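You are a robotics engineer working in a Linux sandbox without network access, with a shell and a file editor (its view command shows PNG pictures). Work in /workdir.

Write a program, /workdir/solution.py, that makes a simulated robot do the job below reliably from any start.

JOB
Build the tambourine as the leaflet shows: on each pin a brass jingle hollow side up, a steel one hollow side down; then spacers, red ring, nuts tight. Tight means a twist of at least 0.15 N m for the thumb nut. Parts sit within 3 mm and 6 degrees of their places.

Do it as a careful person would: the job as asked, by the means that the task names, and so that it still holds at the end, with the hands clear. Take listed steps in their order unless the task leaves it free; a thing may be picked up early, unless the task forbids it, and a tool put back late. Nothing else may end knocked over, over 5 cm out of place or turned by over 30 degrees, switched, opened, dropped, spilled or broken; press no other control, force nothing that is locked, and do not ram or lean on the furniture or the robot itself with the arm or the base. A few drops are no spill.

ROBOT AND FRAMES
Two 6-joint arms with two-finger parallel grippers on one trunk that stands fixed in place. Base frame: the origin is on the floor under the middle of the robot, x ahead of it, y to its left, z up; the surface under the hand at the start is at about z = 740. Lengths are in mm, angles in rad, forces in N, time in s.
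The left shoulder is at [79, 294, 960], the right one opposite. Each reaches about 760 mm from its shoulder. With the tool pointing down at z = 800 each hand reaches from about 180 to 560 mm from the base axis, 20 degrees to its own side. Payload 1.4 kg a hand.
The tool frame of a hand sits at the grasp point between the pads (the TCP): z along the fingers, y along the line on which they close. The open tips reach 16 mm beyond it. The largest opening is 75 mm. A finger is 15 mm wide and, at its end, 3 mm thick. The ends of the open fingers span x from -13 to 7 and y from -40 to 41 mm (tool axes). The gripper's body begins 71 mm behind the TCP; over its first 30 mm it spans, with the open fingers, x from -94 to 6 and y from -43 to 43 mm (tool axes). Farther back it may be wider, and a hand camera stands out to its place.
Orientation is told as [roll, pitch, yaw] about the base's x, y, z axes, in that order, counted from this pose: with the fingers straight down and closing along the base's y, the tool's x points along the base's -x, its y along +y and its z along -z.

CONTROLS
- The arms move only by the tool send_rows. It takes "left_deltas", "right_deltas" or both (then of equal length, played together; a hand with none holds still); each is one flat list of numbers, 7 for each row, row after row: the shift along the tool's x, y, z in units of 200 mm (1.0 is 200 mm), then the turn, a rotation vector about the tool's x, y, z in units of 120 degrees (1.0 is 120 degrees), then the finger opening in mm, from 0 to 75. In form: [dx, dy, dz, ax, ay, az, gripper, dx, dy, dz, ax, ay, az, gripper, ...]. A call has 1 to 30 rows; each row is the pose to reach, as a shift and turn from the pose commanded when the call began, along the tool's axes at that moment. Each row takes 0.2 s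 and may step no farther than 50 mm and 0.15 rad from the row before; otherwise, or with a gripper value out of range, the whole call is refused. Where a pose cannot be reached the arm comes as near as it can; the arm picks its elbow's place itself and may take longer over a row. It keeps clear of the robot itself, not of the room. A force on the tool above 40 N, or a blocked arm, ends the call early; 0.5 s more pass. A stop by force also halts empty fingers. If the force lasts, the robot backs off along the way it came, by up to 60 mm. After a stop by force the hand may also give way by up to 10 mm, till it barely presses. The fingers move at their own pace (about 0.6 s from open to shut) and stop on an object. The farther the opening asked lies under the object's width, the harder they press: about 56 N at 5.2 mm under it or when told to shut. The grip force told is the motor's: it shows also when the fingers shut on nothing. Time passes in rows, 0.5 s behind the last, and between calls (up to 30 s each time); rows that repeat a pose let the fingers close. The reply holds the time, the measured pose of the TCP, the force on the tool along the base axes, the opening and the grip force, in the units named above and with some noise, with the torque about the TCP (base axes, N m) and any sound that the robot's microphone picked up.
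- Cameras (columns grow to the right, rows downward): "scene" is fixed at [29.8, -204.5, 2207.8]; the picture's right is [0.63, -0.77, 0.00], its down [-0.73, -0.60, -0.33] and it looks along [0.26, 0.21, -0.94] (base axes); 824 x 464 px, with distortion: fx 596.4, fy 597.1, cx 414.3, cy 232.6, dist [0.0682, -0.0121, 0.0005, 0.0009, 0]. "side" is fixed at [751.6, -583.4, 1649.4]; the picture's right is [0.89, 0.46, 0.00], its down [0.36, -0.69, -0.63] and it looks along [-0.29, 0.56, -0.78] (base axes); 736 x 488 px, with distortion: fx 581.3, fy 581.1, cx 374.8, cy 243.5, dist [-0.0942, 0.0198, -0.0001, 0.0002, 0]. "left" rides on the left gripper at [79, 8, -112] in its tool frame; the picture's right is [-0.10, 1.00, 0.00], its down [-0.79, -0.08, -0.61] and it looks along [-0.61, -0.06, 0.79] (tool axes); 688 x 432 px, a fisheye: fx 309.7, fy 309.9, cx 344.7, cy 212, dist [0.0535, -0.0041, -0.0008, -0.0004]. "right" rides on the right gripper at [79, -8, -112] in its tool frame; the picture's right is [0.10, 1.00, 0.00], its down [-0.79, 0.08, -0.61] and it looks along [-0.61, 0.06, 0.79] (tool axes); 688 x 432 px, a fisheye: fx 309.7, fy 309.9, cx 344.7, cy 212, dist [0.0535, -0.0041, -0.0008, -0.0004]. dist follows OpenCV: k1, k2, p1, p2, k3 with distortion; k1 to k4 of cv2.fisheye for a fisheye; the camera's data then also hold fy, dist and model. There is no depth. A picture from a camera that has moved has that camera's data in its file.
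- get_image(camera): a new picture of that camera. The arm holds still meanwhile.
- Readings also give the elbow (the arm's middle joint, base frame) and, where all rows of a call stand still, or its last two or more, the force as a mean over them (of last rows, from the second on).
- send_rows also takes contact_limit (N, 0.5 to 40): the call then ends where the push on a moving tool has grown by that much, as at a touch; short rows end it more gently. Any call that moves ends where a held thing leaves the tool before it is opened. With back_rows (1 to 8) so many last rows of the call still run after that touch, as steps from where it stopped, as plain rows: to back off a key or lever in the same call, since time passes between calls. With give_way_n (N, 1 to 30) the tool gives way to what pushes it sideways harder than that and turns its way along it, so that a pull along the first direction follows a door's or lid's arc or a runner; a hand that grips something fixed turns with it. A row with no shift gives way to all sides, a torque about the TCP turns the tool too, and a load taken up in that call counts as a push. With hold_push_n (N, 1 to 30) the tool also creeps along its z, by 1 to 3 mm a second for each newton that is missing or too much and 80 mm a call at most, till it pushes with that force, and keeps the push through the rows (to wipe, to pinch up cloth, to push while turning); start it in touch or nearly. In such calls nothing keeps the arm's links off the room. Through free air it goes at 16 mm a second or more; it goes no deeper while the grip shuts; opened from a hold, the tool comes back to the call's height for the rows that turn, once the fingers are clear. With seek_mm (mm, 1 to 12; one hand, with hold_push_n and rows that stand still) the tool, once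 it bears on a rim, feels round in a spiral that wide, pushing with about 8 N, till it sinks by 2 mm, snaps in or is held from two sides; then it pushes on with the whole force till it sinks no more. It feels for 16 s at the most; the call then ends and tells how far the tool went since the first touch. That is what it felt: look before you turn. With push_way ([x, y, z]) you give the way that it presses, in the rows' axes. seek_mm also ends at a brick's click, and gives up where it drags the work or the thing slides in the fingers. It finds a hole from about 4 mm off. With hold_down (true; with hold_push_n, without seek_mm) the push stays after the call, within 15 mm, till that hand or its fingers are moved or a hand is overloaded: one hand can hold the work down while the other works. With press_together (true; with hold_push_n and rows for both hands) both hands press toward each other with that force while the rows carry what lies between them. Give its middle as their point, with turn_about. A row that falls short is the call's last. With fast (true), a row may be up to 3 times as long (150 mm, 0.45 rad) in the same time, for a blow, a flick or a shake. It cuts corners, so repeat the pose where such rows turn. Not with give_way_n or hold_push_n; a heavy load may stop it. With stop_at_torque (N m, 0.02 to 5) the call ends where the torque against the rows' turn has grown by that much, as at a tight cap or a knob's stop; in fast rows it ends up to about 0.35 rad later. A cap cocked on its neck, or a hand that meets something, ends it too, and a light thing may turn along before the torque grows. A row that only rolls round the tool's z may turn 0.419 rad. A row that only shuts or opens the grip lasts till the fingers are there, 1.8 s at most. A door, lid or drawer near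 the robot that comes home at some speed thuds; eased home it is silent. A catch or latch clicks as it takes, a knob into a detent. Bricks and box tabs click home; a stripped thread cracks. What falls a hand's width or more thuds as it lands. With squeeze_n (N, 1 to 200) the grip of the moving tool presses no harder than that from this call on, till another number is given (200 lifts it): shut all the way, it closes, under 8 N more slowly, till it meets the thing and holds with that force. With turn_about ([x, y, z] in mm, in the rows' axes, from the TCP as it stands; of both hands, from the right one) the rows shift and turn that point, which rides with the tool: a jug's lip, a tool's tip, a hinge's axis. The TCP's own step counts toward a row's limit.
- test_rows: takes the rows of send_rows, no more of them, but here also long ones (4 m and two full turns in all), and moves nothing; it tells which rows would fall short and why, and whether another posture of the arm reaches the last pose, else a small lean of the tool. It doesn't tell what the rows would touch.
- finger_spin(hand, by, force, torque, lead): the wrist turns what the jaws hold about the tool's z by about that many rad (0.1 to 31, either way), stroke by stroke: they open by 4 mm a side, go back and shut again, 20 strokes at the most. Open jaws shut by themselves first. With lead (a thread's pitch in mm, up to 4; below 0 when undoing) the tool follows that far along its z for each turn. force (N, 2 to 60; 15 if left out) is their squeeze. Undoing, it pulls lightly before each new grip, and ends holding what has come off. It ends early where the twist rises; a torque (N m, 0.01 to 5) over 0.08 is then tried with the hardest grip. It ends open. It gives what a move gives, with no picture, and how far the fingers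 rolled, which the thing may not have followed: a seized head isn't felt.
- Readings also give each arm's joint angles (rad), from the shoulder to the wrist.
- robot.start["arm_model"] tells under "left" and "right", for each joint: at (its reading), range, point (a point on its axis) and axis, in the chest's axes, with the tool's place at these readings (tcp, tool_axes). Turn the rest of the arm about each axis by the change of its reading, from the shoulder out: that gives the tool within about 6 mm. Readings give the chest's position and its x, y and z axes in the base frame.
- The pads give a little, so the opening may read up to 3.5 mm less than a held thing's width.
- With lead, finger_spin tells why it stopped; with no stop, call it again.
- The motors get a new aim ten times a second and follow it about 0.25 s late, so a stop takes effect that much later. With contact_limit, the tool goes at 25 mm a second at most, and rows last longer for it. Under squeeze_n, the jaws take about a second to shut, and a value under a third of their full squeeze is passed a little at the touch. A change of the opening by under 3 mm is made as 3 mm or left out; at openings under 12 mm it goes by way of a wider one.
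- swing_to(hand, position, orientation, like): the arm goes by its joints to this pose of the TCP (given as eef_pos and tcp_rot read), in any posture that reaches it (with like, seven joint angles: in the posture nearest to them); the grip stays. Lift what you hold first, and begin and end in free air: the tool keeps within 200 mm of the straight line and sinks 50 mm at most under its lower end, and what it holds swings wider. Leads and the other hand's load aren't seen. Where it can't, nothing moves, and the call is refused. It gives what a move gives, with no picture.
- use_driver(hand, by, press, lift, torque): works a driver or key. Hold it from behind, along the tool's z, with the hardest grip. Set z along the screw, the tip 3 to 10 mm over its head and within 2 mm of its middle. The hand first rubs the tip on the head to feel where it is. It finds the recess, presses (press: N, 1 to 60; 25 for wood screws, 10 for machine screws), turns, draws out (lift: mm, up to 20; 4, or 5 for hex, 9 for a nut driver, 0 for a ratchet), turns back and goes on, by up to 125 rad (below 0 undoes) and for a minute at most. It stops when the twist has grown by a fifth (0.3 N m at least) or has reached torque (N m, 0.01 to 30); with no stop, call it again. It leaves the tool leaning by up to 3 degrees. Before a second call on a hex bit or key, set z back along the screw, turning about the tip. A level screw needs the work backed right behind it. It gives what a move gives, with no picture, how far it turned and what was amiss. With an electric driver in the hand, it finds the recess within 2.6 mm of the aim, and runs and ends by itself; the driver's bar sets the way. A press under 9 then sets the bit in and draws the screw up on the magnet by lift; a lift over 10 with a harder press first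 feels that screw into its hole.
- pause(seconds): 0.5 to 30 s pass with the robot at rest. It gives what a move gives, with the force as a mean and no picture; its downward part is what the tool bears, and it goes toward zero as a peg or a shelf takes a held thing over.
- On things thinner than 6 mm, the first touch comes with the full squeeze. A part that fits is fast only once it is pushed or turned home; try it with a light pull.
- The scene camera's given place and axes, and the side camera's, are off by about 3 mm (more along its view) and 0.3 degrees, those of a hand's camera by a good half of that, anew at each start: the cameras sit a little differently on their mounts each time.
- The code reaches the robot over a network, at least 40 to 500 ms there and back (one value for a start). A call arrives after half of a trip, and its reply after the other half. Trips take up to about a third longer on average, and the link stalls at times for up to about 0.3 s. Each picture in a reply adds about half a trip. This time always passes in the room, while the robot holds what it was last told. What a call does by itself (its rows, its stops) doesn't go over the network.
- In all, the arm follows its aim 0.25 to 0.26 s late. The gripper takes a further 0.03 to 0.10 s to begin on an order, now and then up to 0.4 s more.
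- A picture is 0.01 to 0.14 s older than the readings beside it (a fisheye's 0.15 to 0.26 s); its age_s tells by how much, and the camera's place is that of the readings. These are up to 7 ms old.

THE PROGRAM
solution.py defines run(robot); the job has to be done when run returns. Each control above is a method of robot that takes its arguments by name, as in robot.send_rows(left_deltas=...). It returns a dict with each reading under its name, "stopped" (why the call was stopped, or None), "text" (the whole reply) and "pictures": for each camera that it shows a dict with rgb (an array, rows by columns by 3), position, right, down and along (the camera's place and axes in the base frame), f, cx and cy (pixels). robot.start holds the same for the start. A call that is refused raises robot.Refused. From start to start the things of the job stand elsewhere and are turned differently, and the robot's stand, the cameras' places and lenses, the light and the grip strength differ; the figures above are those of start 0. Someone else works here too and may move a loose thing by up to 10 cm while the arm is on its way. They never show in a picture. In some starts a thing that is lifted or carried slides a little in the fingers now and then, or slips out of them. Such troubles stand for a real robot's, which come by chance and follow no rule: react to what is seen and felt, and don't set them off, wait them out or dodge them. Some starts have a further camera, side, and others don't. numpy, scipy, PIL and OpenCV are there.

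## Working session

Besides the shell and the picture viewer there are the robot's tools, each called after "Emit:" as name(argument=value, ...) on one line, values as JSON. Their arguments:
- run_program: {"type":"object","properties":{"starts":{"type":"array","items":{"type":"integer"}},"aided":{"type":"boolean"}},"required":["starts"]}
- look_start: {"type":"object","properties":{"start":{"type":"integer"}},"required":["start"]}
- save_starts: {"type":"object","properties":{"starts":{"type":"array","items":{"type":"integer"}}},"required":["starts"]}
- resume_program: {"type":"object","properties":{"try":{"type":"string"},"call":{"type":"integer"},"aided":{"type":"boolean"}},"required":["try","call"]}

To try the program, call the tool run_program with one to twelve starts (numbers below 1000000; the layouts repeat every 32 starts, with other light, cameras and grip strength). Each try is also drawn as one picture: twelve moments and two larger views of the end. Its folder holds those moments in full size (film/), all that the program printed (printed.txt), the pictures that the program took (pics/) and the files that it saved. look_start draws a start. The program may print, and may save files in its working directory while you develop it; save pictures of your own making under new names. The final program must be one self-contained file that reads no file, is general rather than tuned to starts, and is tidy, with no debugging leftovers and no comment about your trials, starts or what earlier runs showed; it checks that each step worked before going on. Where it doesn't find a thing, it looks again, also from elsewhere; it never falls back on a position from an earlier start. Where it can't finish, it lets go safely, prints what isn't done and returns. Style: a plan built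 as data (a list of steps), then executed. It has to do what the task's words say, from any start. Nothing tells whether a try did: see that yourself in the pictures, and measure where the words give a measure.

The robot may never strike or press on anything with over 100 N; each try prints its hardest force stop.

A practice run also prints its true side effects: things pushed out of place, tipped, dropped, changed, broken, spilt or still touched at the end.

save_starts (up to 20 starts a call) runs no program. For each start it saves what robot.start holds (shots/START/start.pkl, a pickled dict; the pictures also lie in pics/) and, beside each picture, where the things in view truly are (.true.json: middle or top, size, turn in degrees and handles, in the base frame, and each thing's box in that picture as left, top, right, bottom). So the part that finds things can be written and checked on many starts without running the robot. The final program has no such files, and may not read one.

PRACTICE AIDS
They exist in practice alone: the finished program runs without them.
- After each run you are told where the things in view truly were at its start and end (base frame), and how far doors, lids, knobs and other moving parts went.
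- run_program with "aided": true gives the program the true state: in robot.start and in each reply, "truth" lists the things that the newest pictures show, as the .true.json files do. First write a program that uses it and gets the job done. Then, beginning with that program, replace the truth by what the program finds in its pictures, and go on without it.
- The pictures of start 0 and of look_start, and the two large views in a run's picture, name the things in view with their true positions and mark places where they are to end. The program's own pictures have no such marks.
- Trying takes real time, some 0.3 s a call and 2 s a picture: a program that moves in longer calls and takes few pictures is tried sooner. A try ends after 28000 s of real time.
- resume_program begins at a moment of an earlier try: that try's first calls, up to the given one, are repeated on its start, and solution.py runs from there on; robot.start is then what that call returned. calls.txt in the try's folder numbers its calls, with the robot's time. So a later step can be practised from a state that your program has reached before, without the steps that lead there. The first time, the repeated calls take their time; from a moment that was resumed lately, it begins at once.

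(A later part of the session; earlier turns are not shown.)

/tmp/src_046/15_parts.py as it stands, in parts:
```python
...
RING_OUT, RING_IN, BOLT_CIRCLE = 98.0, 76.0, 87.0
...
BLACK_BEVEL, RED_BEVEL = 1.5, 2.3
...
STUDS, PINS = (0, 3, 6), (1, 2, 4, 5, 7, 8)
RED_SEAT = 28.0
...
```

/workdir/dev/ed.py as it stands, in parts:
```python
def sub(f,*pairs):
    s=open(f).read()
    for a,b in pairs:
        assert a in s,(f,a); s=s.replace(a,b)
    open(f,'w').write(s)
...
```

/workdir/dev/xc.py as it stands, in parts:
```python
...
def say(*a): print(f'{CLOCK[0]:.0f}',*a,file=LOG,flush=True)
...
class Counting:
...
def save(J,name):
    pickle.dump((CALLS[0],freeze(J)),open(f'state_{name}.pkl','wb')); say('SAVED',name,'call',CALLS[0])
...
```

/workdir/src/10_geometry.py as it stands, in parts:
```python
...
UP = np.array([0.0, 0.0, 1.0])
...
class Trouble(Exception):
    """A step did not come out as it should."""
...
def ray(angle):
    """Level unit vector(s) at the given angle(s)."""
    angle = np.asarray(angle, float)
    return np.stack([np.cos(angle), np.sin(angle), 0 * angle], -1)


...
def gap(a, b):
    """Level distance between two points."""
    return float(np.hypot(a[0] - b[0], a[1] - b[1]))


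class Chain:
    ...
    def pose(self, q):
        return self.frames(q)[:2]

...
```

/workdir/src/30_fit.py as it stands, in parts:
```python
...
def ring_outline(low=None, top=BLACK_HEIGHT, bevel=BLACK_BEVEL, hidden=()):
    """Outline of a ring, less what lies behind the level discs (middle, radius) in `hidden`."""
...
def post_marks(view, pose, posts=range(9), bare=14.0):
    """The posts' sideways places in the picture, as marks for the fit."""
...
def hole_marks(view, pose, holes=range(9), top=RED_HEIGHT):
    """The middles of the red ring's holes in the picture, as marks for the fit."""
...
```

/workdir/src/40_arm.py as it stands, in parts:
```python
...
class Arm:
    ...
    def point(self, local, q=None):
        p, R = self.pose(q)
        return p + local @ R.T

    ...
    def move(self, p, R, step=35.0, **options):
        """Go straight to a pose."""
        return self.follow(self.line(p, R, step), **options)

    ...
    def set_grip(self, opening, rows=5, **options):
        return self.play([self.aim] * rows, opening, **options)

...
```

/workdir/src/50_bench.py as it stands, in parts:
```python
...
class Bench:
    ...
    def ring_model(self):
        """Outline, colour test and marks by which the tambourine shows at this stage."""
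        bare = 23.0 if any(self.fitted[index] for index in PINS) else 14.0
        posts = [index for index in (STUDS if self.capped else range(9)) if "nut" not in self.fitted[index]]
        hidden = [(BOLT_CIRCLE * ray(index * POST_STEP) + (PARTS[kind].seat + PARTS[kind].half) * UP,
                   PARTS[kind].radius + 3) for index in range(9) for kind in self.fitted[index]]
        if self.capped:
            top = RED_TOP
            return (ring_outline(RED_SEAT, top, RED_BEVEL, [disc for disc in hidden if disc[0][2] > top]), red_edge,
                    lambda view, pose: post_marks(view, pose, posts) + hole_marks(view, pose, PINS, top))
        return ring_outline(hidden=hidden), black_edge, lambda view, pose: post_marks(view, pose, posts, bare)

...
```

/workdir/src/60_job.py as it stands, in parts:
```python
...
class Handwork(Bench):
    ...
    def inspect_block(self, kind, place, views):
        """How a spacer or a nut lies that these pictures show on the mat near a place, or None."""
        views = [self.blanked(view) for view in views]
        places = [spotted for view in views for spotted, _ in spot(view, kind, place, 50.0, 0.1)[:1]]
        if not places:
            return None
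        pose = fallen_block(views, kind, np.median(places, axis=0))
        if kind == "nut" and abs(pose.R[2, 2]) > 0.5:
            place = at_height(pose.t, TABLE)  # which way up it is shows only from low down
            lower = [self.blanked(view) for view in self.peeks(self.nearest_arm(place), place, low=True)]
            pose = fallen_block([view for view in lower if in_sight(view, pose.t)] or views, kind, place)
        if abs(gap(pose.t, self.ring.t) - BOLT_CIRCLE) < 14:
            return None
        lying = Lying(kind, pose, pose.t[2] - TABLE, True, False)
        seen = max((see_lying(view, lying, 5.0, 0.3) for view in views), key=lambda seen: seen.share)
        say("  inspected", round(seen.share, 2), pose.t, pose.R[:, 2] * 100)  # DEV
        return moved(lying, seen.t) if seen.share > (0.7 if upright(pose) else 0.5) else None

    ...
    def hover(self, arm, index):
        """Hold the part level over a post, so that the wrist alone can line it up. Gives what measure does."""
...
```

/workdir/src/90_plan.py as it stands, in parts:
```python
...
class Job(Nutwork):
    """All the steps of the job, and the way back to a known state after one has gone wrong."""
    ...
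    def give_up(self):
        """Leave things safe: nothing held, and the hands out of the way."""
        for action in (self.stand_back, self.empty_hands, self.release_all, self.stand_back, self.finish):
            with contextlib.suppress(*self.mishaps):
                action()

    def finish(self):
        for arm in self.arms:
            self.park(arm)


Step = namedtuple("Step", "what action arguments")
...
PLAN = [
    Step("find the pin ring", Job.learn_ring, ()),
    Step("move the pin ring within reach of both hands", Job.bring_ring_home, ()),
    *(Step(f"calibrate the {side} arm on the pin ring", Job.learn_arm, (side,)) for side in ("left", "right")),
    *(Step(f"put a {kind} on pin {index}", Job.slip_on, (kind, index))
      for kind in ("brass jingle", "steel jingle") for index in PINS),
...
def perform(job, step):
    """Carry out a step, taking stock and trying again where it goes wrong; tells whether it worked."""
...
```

View /tmp/a.png

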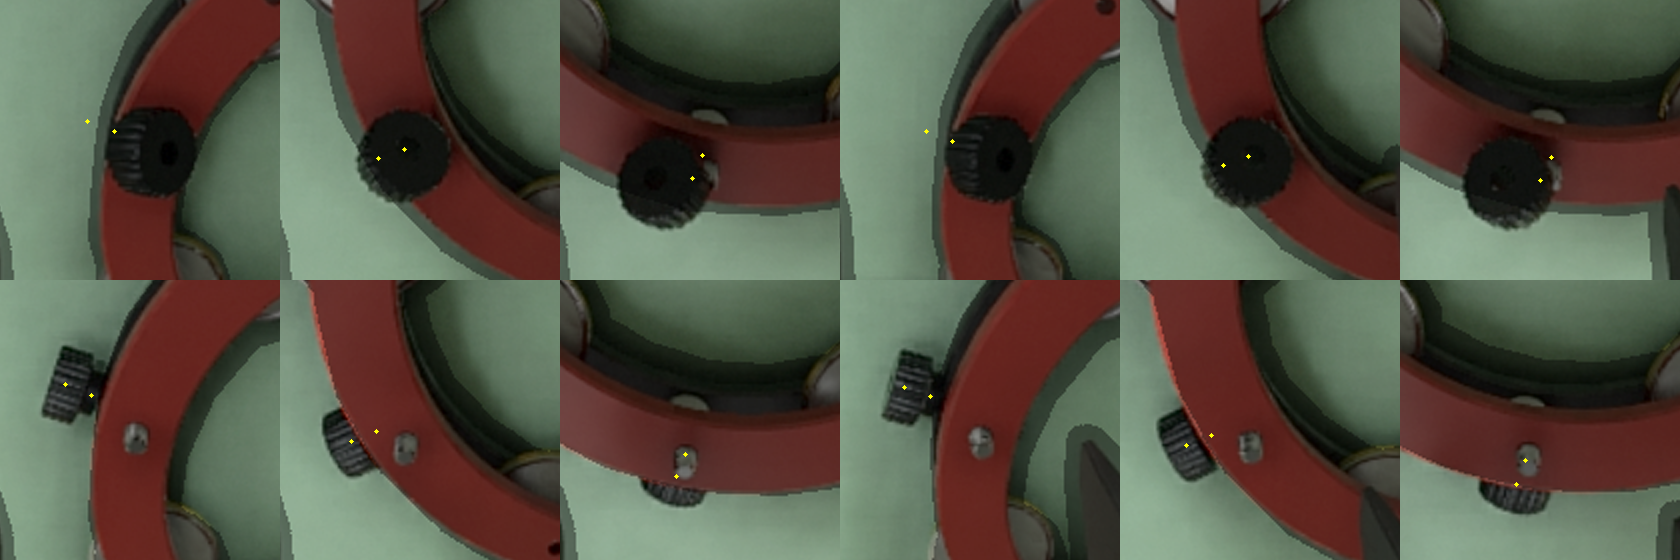

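```bash
cd /workdir; python - <<'E'
exec(open('/workdir/dev/ed.py').read())
sub('src/60_job.py',("        if abs(gap(pose.t, self.ring.t) - BOLT_CIRCLE) < 14:","        if pose.share < 0.2 or abs(gap(pose.t, self.ring.t) - BOLT_CIRCLE) < 14:"))
sub('src/50_bench.py',("""            top = RED_TOP
            return (ring_outline(RED_SEAT, top, RED_BEVEL, [disc for disc in hidden if disc[0][2] > top]), red_edge,
                    lambda view, pose: post_marks(view, pose, posts) + hole_marks(view, pose, PINS, top))
""","""            nuts = [disc for disc in hidden if disc[0][2] > RED_TOP]
            return (ring_outline(RED_SEAT, RED_TOP, RED_BEVEL, nuts), red_edge,
                    lambda view, pose: post_marks(view, pose, posts) + hole_marks(view, pose, PINS, RED_TOP))
"""))
E
cat > dev/y8.py <<'E'
def run(robot):
    robot=Counting(robot); J=Job(robot); CAP[0]=1500
    rng=np.random.default_rng(int(abs(robot.start['left_eef_pos'][0])*10)); done={('spacer',6)}
    thread=Job.thread
    def dropping(self,arm,index):
        kind=arm.held[0]
        if (kind,index) in done: return thread(self,arm,index)
        done.add((kind,index)); mouth,tip,_=self.hover(arm,index)
        p,R=arm.pose(); off=rng.uniform(6,16)*ray(rng.uniform(0,7))
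        arm.move(p+tip-arm.point(mouth)+off+rng.uniform(4,14)*UP,R); say('DROP',kind,index,off)
        arm.set_grip(arm.opening+10); arm.held=None; arm.grip=arm.opening
        raise Trouble('test drop')
    Job.thread=dropping
    steps=PLAN[:3]+PLAN[16:21]+[Step(f'start {i}',Job.start_nut,(i,)) for i in STUDS]
    for n,step in enumerate(steps):
        save(J,n)
        if not perform(J,step):
            J.give_up(); say('GAVE UP',n); return
    J.finish(); say('DONE')
E
./build.sh dev/xc.py dev/y8.py
```

```text
(no output)
```

Emit:
run_program(starts=[0,9,17,29])

```text
start 0: the program ran to its end; ended at 889 s after 394 calls; force stops 0; side effects: none; picture: runs/047_start0/film.png
truly, at the start (base frame, mm): pin ring middle [399.0, 110.0, 763.0], turned -120.0 degrees; top ring middle [689.0, 389.0, 745.0], turned -73.0 degrees; brass jingle middle [337.0, -103.0, 761.0], turned -88.0 degrees; steel jingle middle [493.0, -99.0, 761.0], turned -88.0 degrees; brass jingle middle [339.0, -181.0, 761.0], turned -88.0 degrees; steel jingle middle [495.0, -177.0, 761.0], turned -88.0 degrees; brass jingle middle [341.0, -259.0, 761.0], turned -88.0 degrees; steel jingle middle [497.0, -255.0, 761.0], turned -88.0 degrees; brass jingle middle [415.0, -101.0, 761.0], turned -88.0 degrees; steel jingle middle [571.0, -97.0, 761.0], turned -88.0 degrees; brass jingle middle [417.0, -179.0, 761.0], turned -88.0 degrees; steel jingle middle [573.0, -175.0, 761.0], turned -88.0 degrees; brass jingle middle [419.0, -257.0, 761.0], turned -88.0 degrees; steel jingle middle [575.0, -253.0, 761.0], turned -88.0 degrees; spacer middle [245.0, 353.0, 748.0], turned -161.0 degrees; spacer middle [564.0, 167.0, 748.0], turned -102.0 degrees
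truly, at the end (base frame, mm): pin ring middle [329.0, 54.0, 763.0], turned 163.0 degrees; top ring middle [689.0, 389.0, 745.0], turned -73.0 degrees; brass jingle middle [337.0, -103.0, 761.0], turned -88.0 degrees; steel jingle middle [493.0, -99.0, 761.0], turned -88.0 degrees; brass jingle middle [339.0, -181.0, 761.0], turned -88.0 degrees; steel jingle middle [495.0, -177.0, 761.0], turned -88.0 degrees; brass jingle middle [341.0, -259.0, 761.0], turned -88.0 degrees; steel jingle middle [497.0, -255.0, 761.0], turned -88.0 degrees; brass jingle middle [415.0, -101.0, 761.0], turned -88.0 degrees; steel jingle middle [571.0, -97.0, 761.0], turned -88.0 degrees; brass jingle middle [417.0, -179.0, 761.0], turned -88.0 degrees; steel jingle middle [573.0, -175.0, 761.0], turned -88.0 degrees; brass jingle middle [419.0, -257.0, 761.0], turned -88.0 degrees; steel jingle middle [575.0, -253.0, 761.0], turned -88.0 degrees; spacer middle [414.0, 74.0, 760.0], turned 110.0 degrees; spacer middle [269.0, 118.0, 760.0], turned 178.0 degrees
put a spacer on stud 0: test drop
put a spacer on stud 0: the spacer does not show between the fingers
put a spacer on stud 3: test drop
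put a spacer on stud 3: the left hand is held up on its way to [332. 116. 757.]
put a spacer on stud 3: the spacer does not show between the fingers
put a spacer on stud 6: the spacer is not where it was seen
put a spacer on stud 6: the left hand is held up on its way to [336. 116. 761.]
put a spacer on stud 6: the fingers are held up beside the spacer
put a spacer on stud 6: no loose spacer is to be seen
put a spacer on stud 6: no loose spacer is to be seen
put a spacer on stud 6: no loose spacer is to be seen
put a spacer on stud 6: no loose spacer is to be seen
put a spacer on stud 6: no loose spacer is to be seen

start 9: the program ran to its end; ended at 1319 s after 468 calls; force stops 0; side effects: none; picture: runs/047_start9/film.png
truly, at the start (base frame, mm): pin ring middle [501.0, 57.0, 763.0], turned 70.0 degrees; top ring middle [530.0, 453.0, 745.0], turned 58.0 degrees; brass jingle middle [357.0, -144.0, 761.0], turned -92.0 degrees; steel jingle middle [513.0, -149.0, 761.0], turned -92.0 degrees; brass jingle middle [354.0, -222.0, 761.0], turned -92.0 degrees; steel jingle middle [510.0, -227.0, 761.0], turned -92.0 degrees; brass jingle middle [352.0, -300.0, 761.0], turned -92.0 degrees; steel jingle middle [508.0, -305.0, 761.0], turned -92.0 degrees; brass jingle middle [435.0, -147.0, 761.0], turned -92.0 degrees; steel jingle middle [591.0, -152.0, 761.0], turned -92.0 degrees; brass jingle middle [432.0, -225.0, 761.0], turned -92.0 degrees; steel jingle middle [588.0, -230.0, 761.0], turned -92.0 degrees; brass jingle middle [430.0, -302.0, 761.0], turned -92.0 degrees; steel jingle middle [586.0, -308.0, 761.0], turned -92.0 degrees; spacer middle [603.0, 275.0, 748.0], turned -51.0 degrees; spacer middle [332.0, 138.0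, 748.0], turned 15.0 degrees
truly, at the end (base frame, mm): pin ring middle [346.0, 45.0, 763.0], turned 44.0 degrees; top ring middle [530.0, 453.0, 745.0], turned 58.0 degrees; brass jingle middle [357.0, -144.0, 761.0], turned -92.0 degrees; steel jingle middle [513.0, -149.0, 761.0], turned -92.0 degrees; brass jingle middle [354.0, -222.0, 761.0], turned -92.0 degrees; steel jingle middle [510.0, -227.0, 761.0], turned -92.0 degrees; brass jingle middle [352.0, -300.0, 761.0], turned -92.0 degrees; steel jingle middle [508.0, -305.0, 761.0], turned -92.0 degrees; brass jingle middle [435.0, -147.0, 761.0], turned -92.0 degrees; steel jingle middle [591.0, -152.0, 761.0], turned -92.0 degrees; brass jingle middle [432.0, -225.0, 761.0], turned -92.0 degrees; steel jingle middle [588.0, -230.0, 761.0], turned -92.0 degrees; brass jingle middle [430.0, -302.0, 761.0], turned -92.0 degrees; steel jingle middle [586.0, -308.0, 761.0], turned -92.0 degrees; spacer middle [285.0, 108.0, 776.0], turned -3.0 degrees; spacer middle [279.0, 96.0, 760.0], turned -72.0 degrees
put a spacer on stud 0: test drop
put a spacer on stud 3: test drop
put a spacer on stud 3: the spacer is not on post 3
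put a spacer on stud 3: the spacer at [296.  95. 748.] is out of reach
put a spacer on stud 3: the spacer at [297.  94. 748.] is out of reach
put a spacer on stud 3: the spacer at [297.  94. 747.] is out of reach
put a spacer on stud 3: the spacer at [297.  94. 747.] is out of reach
put a spacer on stud 3: the spacer at [297.  93. 747.] is out of reach
put a spacer on stud 3: the spacer at [296.  94. 749.] is out of reach

start 17: the program ran to its end; ended at 738 s after 345 calls; force stops 0; side effects: none; picture: runs/047_start17/film.png
truly, at the start (base frame, mm): pin ring middle [516.0, 136.0, 763.0], turned 167.0 degrees; top ring middle [606.0, 399.0, 745.0], turned -9.0 degrees; brass jingle middle [402.0, -110.0, 761.0], turned -101.0 degrees; steel jingle middle [555.0, -140.0, 761.0], turned -101.0 degrees; brass jingle middle [387.0, -187.0, 761.0], turned -101.0 degrees; steel jingle middle [540.0, -216.0, 761.0], turned -101.0 degrees; brass jingle middle [372.0, -263.0, 761.0], turned -101.0 degrees; steel jingle middle [525.0, -293.0, 761.0], turned -101.0 degrees; brass jingle middle [478.0, -125.0, 761.0], turned -101.0 degrees; steel jingle middle [632.0, -155.0, 761.0], turned -101.0 degrees; brass jingle middle [463.0, -202.0, 761.0], turned -101.0 degrees; steel jingle middle [617.0, -231.0, 761.0], turned -101.0 degrees; brass jingle middle [448.0, -278.0, 761.0], turned -101.0 degrees; steel jingle middle [602.0, -308.0, 761.0], turned -101.0 degrees; spacer middle [571.0, -23.0, 748.0], turned 26.0 degrees; spacer middle [352.0, 90.0, 748.0], turned 101.0 degrees
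truly, at the end (base frame, mm): pin ring middle [337.0, 47.0, 763.0], turned 158.0 degrees; top ring middle [606.0, 399.0, 745.0], turned -9.0 degrees; brass jingle middle [402.0, -110.0, 761.0], turned -101.0 degrees; steel jingle middle [555.0, -140.0, 761.0], turned -101.0 degrees; brass jingle middle [387.0, -187.0, 761.0], turned -101.0 degrees; steel jingle middle [540.0, -216.0, 761.0], turned -101.0 degrees; brass jingle middle [372.0, -263.0, 761.0], turned -101.0 degrees; steel jingle middle [525.0, -293.0, 761.0], turned -101.0 degrees; brass jingle middle [478.0, -125.0, 761.0], turned -101.0 degrees; steel jingle middle [632.0, -155.0, 761.0], turned -101.0 degrees; brass jingle middle [463.0, -202.0, 761.0], turned -101.0 degrees; steel jingle middle [617.0, -231.0, 761.0], turned -101.0 degrees; brass jingle middle [448.0, -278.0, 761.0], turned -101.0 degrees; steel jingle middle [602.0, -308.0, 761.0], turned -101.0 degrees; spacer middle [282.0, 116.0, 760.0], turned -167.0 degrees; spacer middle [167.0, 142.0, 747.0], turned 22.0 degrees
move the pin ring within reach of both hands: the nut is not where it was seen
put a spacer on stud 0: test drop
put a spacer on stud 3: test drop
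put a spacer on stud 6: the spacer is not where it was seen
put a spacer on stud 6: no spacer is to be found
put a spacer on stud 6: no spacer is to be found
put a spacer on stud 6: no spacer is to be found
put a spacer on stud 6: no spacer is to be found
put a spacer on stud 6: no spacer is to be found
put a spacer on stud 6: no spacer is to be found
put a spacer on stud 6: no spacer is to be found

start 29: the program ran to its end; ended at 1256 s after 552 calls; force stops 1, the hardest at 44 N; side effects: none; picture: runs/047_start29/film.png
truly, at the start (base frame, mm): pin ring middle [565.0, 192.0, 763.0], turned 94.0 degrees; top ring middle [629.0, 458.0, 745.0], turned -101.0 degrees; brass jingle middle [354.0, 24.0, 761.0], turned -104.0 degrees; steel jingle middle [506.0, -14.0, 761.0], turned -104.0 degrees; brass jingle middle [335.0, -51.0, 761.0], turned -104.0 degrees; steel jingle middle [486.0, -90.0, 761.0], turned -104.0 degrees; brass jingle middle [316.0, -127.0, 761.0], turned -104.0 degrees; steel jingle middle [467.0, -165.0, 761.0], turned -104.0 degrees; brass jingle middle [430.0, 5.0, 761.0], turned -104.0 degrees; steel jingle middle [581.0, -33.0, 761.0], turned -104.0 degrees; brass jingle middle [411.0, -70.0, 761.0], turned -104.0 degrees; steel jingle middle [562.0, -109.0, 761.0], turned -104.0 degrees; brass jingle middle [391.0, -146.0, 761.0], turned -104.0 degrees; steel jingle middle [543.0, -185.0, 761.0], turned -104.0 degrees; spacer middle [485.0, 616.0, 748.0], turned -124.0 degrees; spacer middle [461.0, 576.0, 748.0], turned -96.0 degrees
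truly, at the end (base frame, mm): pin ring middle [350.0, 183.0, 763.0], turned 35.0 degrees; top ring middle [629.0, 458.0, 745.0], turned -101.0 degrees; brass jingle middle [354.0, 24.0, 761.0], turned -104.0 degrees; steel jingle middle [506.0, -14.0, 761.0], turned -104.0 degrees; brass jingle middle [335.0, -51.0, 761.0], turned -104.0 degrees; steel jingle middle [486.0, -90.0, 761.0], turned -104.0 degrees; brass jingle middle [316.0, -127.0, 761.0], turned -104.0 degrees; steel jingle middle [467.0, -165.0, 761.0], turned -104.0 degrees; brass jingle middle [430.0, 5.0, 761.0], turned -104.0 degrees; steel jingle middle [581.0, -33.0, 761.0], turned -104.0 degrees; brass jingle middle [411.0, -70.0, 761.0], turned -104.0 degrees; steel jingle middle [562.0, -109.0, 761.0], turned -104.0 degrees; brass jingle middle [391.0, -146.0, 761.0], turned -104.0 degrees; steel jingle middle [543.0, -185.0, 761.0], turned -104.0 degrees; spacer middle [278.0, 246.0, 760.0], turned 111.0 degrees; spacer middle [435.0, 206.0, 760.0], turned 175.0 degrees
put a spacer on stud 0: test drop
put a spacer on stud 0: the left hand stopped: stopped in row 24 (left hand): the force on the tool passed its limit at 44 N (the readings are from after the stop); the commanded pose is now the measured one
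put a spacer on stud 3: test drop
put a spacer on stud 3: the spacer is not on post 3
put a spacer on stud 3: no loose spacer is to be seen
put a spacer on stud 3: no loose spacer is to be seen
put a spacer on stud 3: the right hand is held up on its way to [585. -95. 811.]
put a spacer on stud 3: no loose spacer is to be seen
put a spacer on stud 3: the right hand is held up on its way to [ 571. -173.  811.]
put a spacer on stud 3: no loose spacer is to be seen
```

```bash
cd /workdir; for s in 0 9; do echo == $s; grep -v "approach\|    ring \|nudge\|   lying\|held \|hover\|dip \|sight\|misfits" runs/047_start$s/log.txt | sed -n '/DROP/,$p' | cut -c1-190 | head -75; done
```

```text
== 0
143 DROP spacer 0 [8.9 4.4 0. ]
144 TROUBLE test drop 
144 STEP put a spacer on stud 0 1 call 57
151 overview {'pin ring': [[335.0, 54.0]], 'red ring': [[694.0, 388.0]], 'brass jingle': [[424.0, -180.0], [422.0, -101.0], [347.0, -182.0], [426.0, -256.0], [345.0, -102.0], [351.0, -258.0]
169   seated spacer 0 0.29 23 [-4.7  3.1 -0.3] brass 0.00 None
169   seated spacer 0 0.44 35 [-1.6 -5.3  0.5] brass 0.00 None
169   seated spacer 0 0.35 28 [-4.2 -3.7  0.4] brass 0.00 None
175 overview {'pin ring': [[335.0, 54.0]], 'red ring': [[694.0, 388.0]], 'brass jingle': [[424.0, -180.0], [422.0, -101.0], [348.0, -181.0], [426.0, -256.0], [345.0, -103.0], [351.0, -259.0]
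182   fallen [([508.0, 90.0], 0.96), ([328.0, 432.0], 0.49), ([402.0, -700.0], 0.48), ([600.0, -280.0], 0.47)]
198   block [48.9 46.9 39.4  0. ]
198   inspected 1.0 [508.   89.6 748. ] [  0.  -0. 100.]
208 TROUBLE the spacer does not show between the fingers 
208 STEP put a spacer on stud 0 2 call 81
213 overview {'pin ring': [[335.0, 54.0]], 'red ring': [[693.0, 388.0]], 'brass jingle': [[424.0, -180.0], [348.0, -182.0], [422.0, -101.0], [426.0, -256.0], [345.0, -103.0], [351.0, -258.0]
232   seated spacer 0 0.29 23 [-4.6  2.1 -0.2] brass 0.00 None
232   seated spacer 0 0.41 32 [-1.8 -4.8 -0. ] brass 0.00 None
232   seated spacer 0 0.38 30 [ 4.7 -2.7  0.7] brass 0.00 None
237 overview {'pin ring': [[335.0, 54.0]], 'red ring': [[694.0, 388.0]], 'brass jingle': [[424.0, -180.0], [422.0, -101.0], [426.0, -256.0], [348.0, -182.0], [345.0, -103.0], [351.0, -258.0]
244   fallen [([562.0, 44.0], 0.95), ([328.0, 432.0], 0.49), ([402.0, -700.0], 0.48), ([514.0, -284.0], 0.45)]
260   block [155.  153.  131.6   0. ]
260   inspected 1.0 [563.3  46.1 748. ] [  0.  -0. 100.]
267   around [ 0.5 -0.7  0. ]
270   touch 1.0 [-3.   2.2  3.6]
272   closed 14.8 [ 1.8  0.5 10.7]
273   put spacer [472. 148. 740.] lean 0.42 0 depth 8.0 heading -0.00
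289   fetch left spacer [470. 148.] lean 0.0 1.0 79 [1.3 0.2 0.4] None
292   around [-0.2  0.   0. ]
296   touch 0.4 [-0.9  0.3  2.5]
298   closed 14.8 [-1.1 -0.1  9. ]
308    contact [-1.3 -1.3 -7.1] 1.0 19 [-0.1 -0.   0.2] depth 0.0
315   seated spacer 0 0.97 77 [-0.6  0.4  1. ] brass 0.00 None
315 SAVED 4 call 133
315 STEP put a spacer on stud 3 0 call 133
321   fetch left spacer [338. 420.] lean 0.0 1.0 79 [-5.1  1.   0.1] None
325   around [ 0.8 -1.2  0. ]
329   touch 1.0 [ 0.1 -1.3  7. ]
331   closed 14.4 [0.6 1.5 9. ]
343 DROP spacer 3 [8.1 1.9 0. ]
345 TROUBLE test drop 
345 STEP put a spacer on stud 3 1 call 147
351 overview {'pin ring': [[335.0, 53.0]], 'red ring': [[694.0, 388.0]], 'brass jingle': [[424.0, -180.0], [422.0, -101.0], [348.0, -182.0], [426.0, -256.0], [345.0, -103.0], [351.0, -258.0]
368   seated spacer 3 0.34 27 [-2.4  4.7 -0.6] brass 0.00 None
368   seated spacer 3 0.39 31 [-5.2 -1.5 -0.3] brass 0.00 None
368   seated spacer 3 0.33 26 [-0.7  2.5 -0.8] brass 0.00 None
374 overview {'pin ring': [[335.0, 53.0]], 'red ring': [[694.0, 388.0]], 'brass jingle': [[424.0, -180.0], [422.0, -101.0], [348.0, -182.0], [426.0, -256.0], [345.0, -103.0], [351.0, -259.0]
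381   fallen [([340.0, 112.0], 1.0), ([402.0, -700.0], 0.48), ([600.0, -280.0], 0.44), ([494.0, -284.0], 0.44)]
398   block [136.3 134.3 151.3   0. ]
398   inspected 0.97 [338.8 111.9 748. ] [ 94.  -34.2   0. ]
404   around [ 4.3 -3.6  0.2]
409 STEP put a spacer on stud 3 2 call 170
414 overview {'pin ring': [[335.0, 53.0]], 'red ring': [[694.0, 388.0]], 'brass jingle': [[424.0, -181.0], [422.0, -101.0], [347.0, -182.0], [426.0, -256.0], [345.0, -103.0], [351.0, -258.0]
432   seated spacer 3 0.32 25 [-0.7  6.1  0.1] brass 0.00 None
432   seated spacer 3 0.23 18 [-6.   0.1 -0.6] brass 0.00 None
432   seated spacer 3 0.34 27 [ 0.9  3.7 -1.1] brass 0.00 None
438 overview {'pin ring': [[335.0, 53.0]], 'red ring': [[694.0, 388.0]], 'brass jingle': [[424.0, -180.0], [422.0, -101.0], [348.0, -182.0], [426.0, -256.0], [345.0, -103.0], [351.0, -259.0]
444   fallen [([340.0, 112.0], 1.0), ([402.0, -700.0], 0.48), ([496.0, -284.0], 0.45), ([598.0, -280.0], 0.44)]
461   block [135.8 133.8 149.8   0. ]
461   inspected 1.0 [338.6 111.9 748. ] [-94.   34.2   0. ]
476 TROUBLE the spacer does not show between the fingers 
476 STEP put a spacer on stud 3 3 call 195
483 overview {'pin ring': [[335.0, 53.0]], 'red ring': [[694.0, 388.0]], 'brass jingle': [[424.0, -181.0], [422.0, -101.0], [348.0, -181.0], [426.0, -256.0], [345.0, -103.0], [351.0, -258.0]
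501   seated spacer 3 0.27 21 [-2.9  1.9  0.2] brass 0.00 None
501   seated spacer 3 0.32 25 [ 2.6  5.7 -0.4] brass 0.00 None
501   seated spacer 3 0.32 25 [-0.8  2.2 -0.5] brass 0.00 None
506 overview {'pin ring': [[335.0, 53.0]], 'red ring': [[694.0, 388.0]], 'brass jingle': [[424.0, -181.0], [422.0, -101.0], [348.0, -182.0], [426.0, -256.0], [345.0, -103.0], [351.0, -258.0]
513   fallen [([402.0, -700.0], 0.49), ([600.0, -280.0], 0.48), ([514.0, -284.0], 0.45), ([320.0, -288.0], 0.41)]
536   block [23.2 21.2 24.6  0. ]
556   block [156.2 154.2 131.5   0. ]
556   inspected 1.0 [565.9 169.3 748. ] [  0.  -0. 100.]
562   around [ 1.  -0.6  0. ]
566   touch 1.0 [-2.8  0.7  2.6]
568   closed 14.8 [ 1.   0.2 10.4]
581    contact [-1.5 -0.9 -7.3] 1.0 23 [-0.  -0.3 -0.1] depth 0.0
589   seated spacer 3 0.92 73 [-0.2  0.6  0.9] brass 0.00 None
589 SAVED 5 call 244
== 9
207 DROP spacer 0 [-6.2  5.7  0. ]
209 TROUBLE test drop 
209 STEP put a spacer on stud 0 1 call 84
214 overview {'pin ring': [[346.0, 43.0]], 'red ring': [[525.0, 452.0]], 'brass jingle': [[428.0, -226.0], [431.0, -150.0], [425.0, -304.0], [351.0, -224.0], [355.0, -147.0], [347.0, -302.0]
235   seated spacer 0 0.27 21 [-3.3 -2.6 -0.6] brass 0.00 None
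235   seated spacer 0 0.37 29 [-1.9 -4.6 -0.3] brass 0.00 None
235   seated spacer 0 0.38 30 [-1.4 -4.5  0.9] brass 0.00 None
242 overview {'pin ring': [[346.0, 43.0]], 'red ring': [[525.0, 452.0]], 'brass jingle': [[428.0, -226.0], [431.0, -149.0], [425.0, -304.0], [351.0, -224.0], [355.0, -147.0], [347.0, -302.0]
250   fallen [([378.0, 58.0], 1.0), ([602.0, -336.0], 0.55), ([522.0, -334.0], 0.49), ([324.0, -326.0], 0.48)]
268   block [125.5 123.5 138.5   0. ]
268   inspected 0.97 [376.4  56.3 748. ] [ 64.3 -76.6  -0. ]
284   around [  4.8 -10.9   0. ]
289   around [-0.1 -0.8  0. ]
293   touch 1.3 [ 0.6 -0.2  2.8]
296   closed 14.3 [-0.2 -2.9  8.9]
298   put spacer [464. 160. 740.] lean 0.84 0 depth 10.1 heading -0.00
339   block [130.2 128.2 112.6   0. ]
339   inspected 0.97 [470.7 147.3 748. ] [  0.  -0. 100.]
346   around [-0.4  0.2  0. ]
350   touch -0.5 [-2.5  0.5  2.4]
353   closed 15.1 [-1.3 -0.1  7.5]
366    contact [-1.5 -1.4 -8.2] 0.9 18 [-0.  -0.  -0.1] depth 0.0
375   seated spacer 0 0.96 76 [0.3 0.8 1.7] brass 0.00 None
375 SAVED 4 call 146
375 STEP put a spacer on stud 3 0 call 146
381   fetch left spacer [339. 241.] lean 0.0 0.99 78 [-0.9 -2.2 -0. ] None
386   around [-1.6 -0.4  0. ]
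390   touch -0.9 [-1.6 -0.2  4.4]
393   closed 15.1 [-2.8  0.7  7.6]
406 DROP spacer 3 [ -4.3 -11.8   0. ]
408 TROUBLE test drop 
408 STEP put a spacer on stud 3 1 call 160
416 overview {'pin ring': [[346.0, 43.0]], 'red ring': [[524.0, 452.0]], 'brass jingle': [[428.0, -226.0], [431.0, -150.0], [425.0, -304.0], [351.0, -224.0], [355.0, -147.0], [347.0, -302.0]
436   seated spacer 3 0.24 19 [1.  3.4 0.2] brass 0.00 None
436   seated spacer 3 0.19 15 [-2.6  2.2 -0.4] brass 0.00 None
436   seated spacer 3 0.37 29 [-4.4 -1.8  0.6] brass 0.00 None
443 overview {'pin ring': [[346.0, 43.0]], 'red ring': [[525.0, 452.0]], 'brass jingle': [[428.0, -226.0], [431.0, -150.0], [425.0, -304.0], [351.0, -224.0], [355.0, -147.0], [347.0, -302.0]
451   fallen [([602.0, -336.0], 0.54), ([522.0, -334.0], 0.48), ([540.0, -162.0], 0.47), ([780.0, -290.0], 0.46)]
536   block [31.6 29.6 28.8  0. ]
542   fetch left spacer [602. 272.] lean 0.3 0.97 77 [-0.5 -0.3 -0.1] None
547   around [-0.5 -0.2  0. ]
552   touch -0.8 [-4.   0.4  0.4]
554   closed 15.1 [-1.5  0.1  9.9]
567    contact [-2.2  1.8 -8.5] 1.0 23 [0.  0.1 0. ] depth 0.0
576   seated spacer 3 0.35 28 [0.5 0.3 0.6] brass 0.00 None
576 TROUBLE the spacer is not on post 3 
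576 STEP put a spacer on stud 3 2 call 223
581 overview {'pin ring': [[346.0, 42.0]], 'red ring': [[525.0, 452.0]], 'brass jingle': [[428.0, -226.0], [431.0, -149.0], [425.0, -304.0], [351.0, -224.0], [355.0, -147.0], [347.0, -302.0]
601   seated spacer 3 0.57 45 [ 6.2 -0.6  0.2] brass 0.00 None
601   seated spacer 3 0.58 46 [ 3.2 -5.6  0.2] brass 0.00 None
601   seated spacer 3 0.39 31 [-0.6 -2.4  0.5] brass 0.00 None
608 overview {'pin ring': [[346.0, 43.0]], 'red ring': [[525.0, 452.0]], 'brass jingle': [[428.0, -226.0], [431.0, -149.0], [425.0, -304.0], [351.0, -224.0], [355.0, -147.0], [347.0, -302.0]
616   fallen [([602.0, -336.0], 0.54), ([522.0, -334.0], 0.48), ([780.0, -290.0], 0.46), ([412.0, -620.0], 0.43)]
676   block [170.6 168.6 170.4   0. ]
676   inspected 0.43 [ 607.2 -153.6  748. ] [  0.  -0. 100.]
698   block [61.9 59.9 65.   0. ]
698   inspected 0.83 [296.1  91.3 748. ] [-98.5 -17.4   0. ]
698 TROUBLE the spacer at [296.  95. 748.] is out of reach 
698 STEP put a spacer on stud 3 3 call 263
705 overview {'pin ring': [[346.0, 43.0]], 'red ring': [[525.0, 452.0]], 'brass jingle': [[428.0, -226.0], [431.0, -150.0], [425.0, -304.0], [351.0, -224.0], [355.0, -147.0], [347.0, -302.0]
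726   seated spacer 3 0.27 21 [ 0.2 -0.7  0.4] brass 0.00 None
726   seated spacer 3 0.7 55 [ 2.8 -6.1  0.5] brass 0.00 None
726   seated spacer 3 0.67 53 [ 0.  -6.   2.5] brass 0.00 None
733 overview {'pin ring': [[346.0, 42.0]], 'red ring': [[525.0, 452.0]], 'brass jingle': [[428.0, -226.0], [431.0, -149.0], [425.0, -304.0], [351.0, -224.0], [355.0, -147.0], [347.0, -302.0]
741   fallen [([602.0, -336.0], 0.54), ([522.0, -334.0], 0.48), ([780.0, -290.0], 0.46), ([412.0, -620.0], 0.44)]
759   block [172.1 170.1 170.5   0. ]
759   inspected 0.34 [731.  135.9 748. ] [  0.  -0. 100.]
819   block [57.2 55.2 59.1  0. ]
819   inspected 0.81 [297.5  91.  748. ] [98.5 17.4  0. ]
819 TROUBLE the spacer at [297.  94. 748.] is out of reach 
819 STEP put a spacer on stud 3 4 call 303
826 overview {'pin ring': [[346.0, 43.0]], 'red ring': [[525.0, 452.0]], 'brass jingle': [[428.0, -226.0], [431.0, -149.0], [425.0, -304.0], [351.0, -224.0], [355.0, -147.0], [347.0, -302.0]
847   seated spacer 3 0.27 21 [-2.2 -1.3  0.1] brass 0.00 None
847   seated spacer 3 0.65 51 [ 4.4 -4.6 -0. ] brass 0.00 None
847   seated spacer 3 0.61 48 [-0.3 -6.2  1.3] brass 0.00 None
```

```bash
cd /workdir; for s in 17 29; do echo == $s; grep -v "approach\|    ring \|nudge\|   lying\|held \|hover\|dip \|sight\|misfits" runs/047_start$s/log.txt | sed -n '/DROP/,$p' | cut -c1-190 | head -70; done
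```

```text
== 17
225 DROP spacer 0 [-6.5 -3.5  0. ]
227 TROUBLE test drop 
227 STEP put a spacer on stud 0 1 call 98
233 overview {'pin ring': [[337.0, 43.0]], 'red ring': [[605.0, 394.0]], 'brass jingle': [[463.0, -206.0], [477.0, -130.0], [448.0, -283.0], [386.0, -191.0], [370.0, -268.0], [400.0, -116.0]
252   seated spacer 0 0.2 16 [-4.2  1.1 -0.5] brass 0.00 None
252   seated spacer 0 0.27 21 [-1.9 -6.7  0.2] brass 0.00 None
252   seated spacer 0 0.27 21 [ 2.7 -0.   0.2] brass 0.00 None
258 overview {'pin ring': [[337.0, 43.0]], 'red ring': [[605.0, 394.0]], 'brass jingle': [[463.0, -206.0], [478.0, -130.0], [448.0, -283.0], [386.0, -191.0], [371.0, -268.0], [400.0, -115.0]
265   fallen [([358.0, 46.0], 0.92), ([516.0, -324.0], 0.54), ([590.0, -338.0], 0.5), ([570.0, -36.0], 0.47)]
280   block [105.9 103.9  93.7   0. ]
280   inspected 1.0 [357.5  45.7 748. ] [  0.  -0. 100.]
287   around [ 0.5 -0.6  0. ]
290   touch -0.9 [-0.2 -0.7  3. ]
292   closed 15.0 [-0.2  0.2  6.7]
303    contact [-1.7 -1.2 -7.2] 0.75 15 [-0.1 -0.1  0. ] depth 0.0
310   seated spacer 0 0.95 75 [0.4 0.7 1.2] brass 0.00 None
310 SAVED 4 call 137
310 STEP put a spacer on stud 3 0 call 137
315   fetch left spacer [380. 240.] lean 0.0 0.95 75 [-1.8 -4.4  0.3] None
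319   around [0.2 0.9 0. ]
323   touch -1.5 [0.5 0.3 3.4]
325   closed 14.3 [-1.8 -0.9  6.8]
337 DROP spacer 3 [-2.9  7.2  0. ]
338 TROUBLE test drop 
338 STEP put a spacer on stud 3 1 call 151
344 overview {'pin ring': [[337.0, 43.0]], 'red ring': [[605.0, 394.0]], 'brass jingle': [[463.0, -206.0], [478.0, -130.0], [448.0, -283.0], [386.0, -191.0], [370.0, -268.0], [400.0, -115.0]
362   seated spacer 3 0.18 14 [-0.4  2.1  0.1] brass 0.00 None
362   seated spacer 3 0.2 16 [ 2.4  4.2 -0.2] brass 0.00 None
362   seated spacer 3 0.2 16 [-2.1  1.3 -0.3] brass 0.00 None
368 overview {'pin ring': [[337.0, 43.0]], 'red ring': [[605.0, 394.0]], 'brass jingle': [[463.0, -206.0], [476.0, -131.0], [448.0, -283.0], [386.0, -191.0], [371.0, -268.0], [399.0, -116.0]
375   fallen [([168.0, 140.0], 0.5), ([590.0, -338.0], 0.49), ([570.0, -36.0], 0.46), ([662.0, -148.0], 0.46)]
375   inspected None []
412   block [155.5 153.5 144.4   0. ]
412   inspected 1.0 [565.6 -24.7 748. ] [  0.  -0. 100.]
417   around [-3.5 -3.8  0. ]
422   around [-0.1 -0.9  0. ]
425   touch -1.7 [ 0.1 -0.5  3.3]
427   closed 15.0 [-2.4  0.8 10.7]
428   put spacer [ 300. -116.  740.] lean 0.42 0 depth 8.7 heading -0.00
454   fetch left spacer [ 297. -119.] lean 0.0 1.0 79 [ 9.2 -4.4  2. ] None
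458   around [0.9 2.3 0. ]
463   around [ 1.2 -1.4  0. ]
466   touch -1.2 [-1.2  1.4  1.8]
468   closed 14.3 [-1.5  0.4  6.9]
489    contact [-1.1  2.1 -7.7] 0.94 16 [0.  0.  0.3] depth 0.0
497   seated spacer 3 0.94 74 [0.1 0.  0.9] brass 0.00 None
497 SAVED 5 call 221
497 STEP put a spacer on stud 6 0 call 221
508   fetch right spacer [574. -23.] lean 0.48 0.0 0 [0. 0. 0.] None
508 TROUBLE the spacer is not where it was seen 
508 STEP put a spacer on stud 6 1 call 224
514 overview {'pin ring': [[337.0, 43.0]], 'red ring': [[605.0, 394.0]], 'brass jingle': [[463.0, -206.0], [477.0, -130.0], [448.0, -283.0], [386.0, -191.0], [370.0, -268.0], [400.0, -116.0]
514 overview {'pin ring': [[337.0, 43.0]], 'red ring': [[605.0, 394.0]], 'brass jingle': [[463.0, -206.0], [477.0, -130.0], [448.0, -283.0], [386.0, -191.0], [370.0, -268.0], [400.0, -115.0]
541   inspected None []
541 TROUBLE no spacer is to be found 
541 STEP put a spacer on stud 6 2 call 242
546 overview {'pin ring': [[337.0, 43.0]], 'red ring': [[605.0, 394.0]], 'brass jingle': [[463.0, -206.0], [477.0, -130.0], [448.0, -283.0], [386.0, -191.0], [371.0, -268.0], [400.0, -116.0]
546 overview {'pin ring': [[337.0, 43.0]], 'red ring': [[605.0, 394.0]], 'brass jingle': [[463.0, -206.0], [478.0, -130.0], [448.0, -283.0], [386.0, -191.0], [371.0, -268.0], [400.0, -116.0]
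573   inspected None []
573 TROUBLE no spacer is to be found 
573 STEP put a spacer on stud 6 3 call 259
578 overview {'pin ring': [[337.0, 43.0]], 'red ring': [[605.0, 394.0]], 'brass jingle': [[463.0, -206.0], [478.0, -130.0], [448.0, -283.0], [386.0, -190.0], [370.0, -268.0], [400.0, -116.0]
578 overview {'pin ring': [[337.0, 43.0]], 'red ring': [[605.0, 394.0]], 'brass jingle': [[463.0, -206.0], [478.0, -130.0], [448.0, -283.0], [386.0, -191.0], [370.0, -268.0], [400.0, -116.0]
605   inspected None []
605 TROUBLE no spacer is to be found 
605 STEP put a spacer on stud 6 4 call 276
610 overview {'pin ring': [[337.0, 43.0]], 'red ring': [[605.0, 394.0]], 'brass jingle': [[463.0, -206.0], [448.0, -283.0], [478.0, -130.0], [386.0, -191.0], [371.0, -268.0], [400.0, -115.0]
610 overview {'pin ring': [[337.0, 43.0]], 'red ring': [[605.0, 394.0]], 'brass jingle': [[463.0, -206.0], [478.0, -130.0], [448.0, -283.0], [386.0, -191.0], [371.0, -268.0], [400.0, -116.0]
637   inspected None []
637 TROUBLE no spacer is to be found 
== 29
148 DROP spacer 0 [ 8.7 12.6  0. ]
149 TROUBLE test drop 
149 STEP put a spacer on stud 0 1 call 59
156 overview {'pin ring': [[349.0, 178.0]], 'red ring': [[629.0, 451.0]], 'brass jingle': [[408.0, -78.0], [428.0, -3.0], [334.0, -59.0], [353.0, 17.0], [388.0, -155.0], [312.0, -135.0]], 's
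173   seated spacer 0 0.35 28 [-4.6  2.9 -0.5] brass 0.00 None
173   seated spacer 0 0.33 26 [-1.5 -7.2  0.1] brass 0.00 None
173   seated spacer 0 0.24 19 [ 1.5 -0.2  0.4] brass 0.00 None
178 overview {'pin ring': [[349.0, 178.0]], 'red ring': [[629.0, 451.0]], 'brass jingle': [[408.0, -78.0], [428.0, -3.0], [334.0, -58.0], [354.0, 17.0], [388.0, -155.0], [312.0, -135.0]], 's
184   fallen [([468.0, 228.0], 0.95), ([694.0, -480.0], 0.62), ([488.0, 626.0], 0.48), ([590.0, 652.0], 0.47)]
201   block [131.8 129.8 145.3   0. ]
201   inspected 1.0 [467.6 228.1 748. ] [100.  -0.   0.]
207 ADRIFT left stopped in row 24 (left hand): the force on the tool passed its limit at 44 N (the readings are from after the stop); the commanded pose is now the measured one 'est position
207 TROUBLE the left hand stopped: stopped in row 24 (left hand): the force on the tool passed its limit at 44 N (the readings are from after the stop); the commanded pose is now the measure
207 STEP put a spacer on stud 0 2 call 81
213 overview {'pin ring': [[349.0, 177.0]], 'red ring': [[629.0, 451.0]], 'brass jingle': [[408.0, -78.0], [428.0, -3.0], [333.0, -58.0], [354.0, 17.0], [388.0, -155.0], [311.0, -135.0]], 's
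230   seated spacer 0 0.33 26 [-4.7  3.2 -0.6] brass 0.00 None
230   seated spacer 0 0.29 23 [-2.4 -6.9 -0.2] brass 0.00 None
230   seated spacer 0 0.34 27 [ 0.7 -0.4  0.4] brass 0.00 None
235 overview {'pin ring': [[349.0, 177.0]], 'red ring': [[629.0, 451.0]], 'brass jingle': [[408.0, -78.0], [428.0, -3.0], [334.0, -59.0], [354.0, 17.0], [388.0, -155.0], [311.0, -135.0]], 's
241   fallen [([468.0, 228.0], 0.95), ([694.0, -480.0], 0.62), ([602.0, -64.0], 0.5), ([488.0, 626.0], 0.48)]
258   block [131.  129.  146.4   0. ]
258   inspected 0.99 [467.6 227.8 748. ] [100.  -0.   0.]
264   around [-9.7  7.7  0. ]
269   around [ 9.  -8.2  0.1]
273   around [-2.1  6.2  0. ]
278   around [1.6 1.8 0. ]
281   touch 1.3 [-5.5  1.3  7.9]
283   closed 13.9 [4.7 2.1 7.8]
284   put spacer [484. 280. 740.] lean -0.60 0 depth 12.2 heading -1.40
319   block [133.  131.  115.1   0. ]
319   inspected 1.0 [484.9 279.2 748. ] [  0.  -0. 100.]
325   around [1.3 0.1 0. ]
329   touch -0.3 [-1.2 -0.5  2.1]
331   closed 14.7 [ 0.4 -0.1  8.2]
343    contact [ 0.4  0.7 -0.4] 1.0 19 [0.1 0.1 0. ] depth 0.0
349    contact [-0.3 -0.1 -0.2] 1.0 18 [0.  0.1 0.1] depth -0.4
355    contact [-2.3  0.   0.1] 0.94 17 [-0.1 -0.  -0.1] depth -0.5
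364    contact [ 0.5  2.5 -8. ] 1.0 18 [-0.1  0.2  0.1] depth -0.5
372   seated spacer 0 1.0 79 [-1.3  3.3  0.9] brass 0.00 None
372 SAVED 4 call 166
372 STEP put a spacer on stud 3 0 call 166
377   fetch left spacer [485. 610.] lean 0.3 1.0 79 [-1.8  4.7  1.9] None
381   around [ 1.7 -2.2  0. ]
386   around [1.4 0.  0. ]
389   touch 0.6 [1.1 0.4 2.3]
392   closed 14.2 [1.  0.9 9.8]
404 DROP spacer 3 [-13.4   1.    0. ]
406 TROUBLE test drop 
406 STEP put a spacer on stud 3 1 call 182
411 overview {'pin ring': [[349.0, 179.0]], 'red ring': [[629.0, 451.0]], 'brass jingle': [[408.0, -78.0], [428.0, -3.0], [334.0, -58.0], [354.0, 17.0], [388.0, -155.0], [313.0, -135.0]], 's
428   seated spacer 3 0.25 20 [-1.9 -1.6 -0.1] brass 0.00 None
428   seated spacer 3 0.29 23 [-1.7  4.1  0.1] brass 0.00 None
428   seated spacer 3 0.32 25 [ 0.6  3.1 -0.4] brass 0.00 None
432 overview {'pin ring': [[349.0, 179.0]], 'red ring': [[629.0, 451.0]], 'brass jingle': [[408.0, -78.0], [428.0, -3.0], [334.0, -59.0], [354.0, 17.0], [388.0, -155.0], [312.0, -135.0]], 's
438   fallen [([694.0, -480.0], 0.62), ([602.0, -64.0], 0.51), ([590.0, 652.0], 0.47), ([584.0, -138.0], 0.46)]
509   block [9.4 7.4 8.8 0. ]
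517   fetch left spacer [588. 635.] lean 0.66 0.97 77 [-1.2  7.1  2.1] None
521   around [ 4.5 -0.6  0.1]
525   around [-2.   0.7  0. ]
529   touch 0.5 [-5.7 -3.1  1.6]
531   closed 14.2 [ 2.1 -1.6 10.4]
532   put spacer [440. 520. 740.] lean 0.66 0 depth 8.0 heading -0.00
549   fetch left spacer [439. 519.] lean 0.0 1.0 79 [1.2 2.  1.2] None
552   around [-0.7  1.3  0. ]
556   touch -0.3 [0.3 1.6 4.1]
558   closed 14.2 [-0.6 -1.6  8.3]
571    contact [-6.2  4.8 -7.6] 1.0 18 [0.1 0.2 0.4] depth -0.2
576    contact [-6.1  3.9 -7.5] 0.94 17 [0.1 0.2 0.4] depth -0.2
584    contact [-9.1  4.8 -8.6] 1.0 18 [0.1 0.3 0.4] depth -0.2
589    contact [-3.4  5.2 -7.8] 1.0 18 [0.3 0.1 0.3] depth -0.2
```

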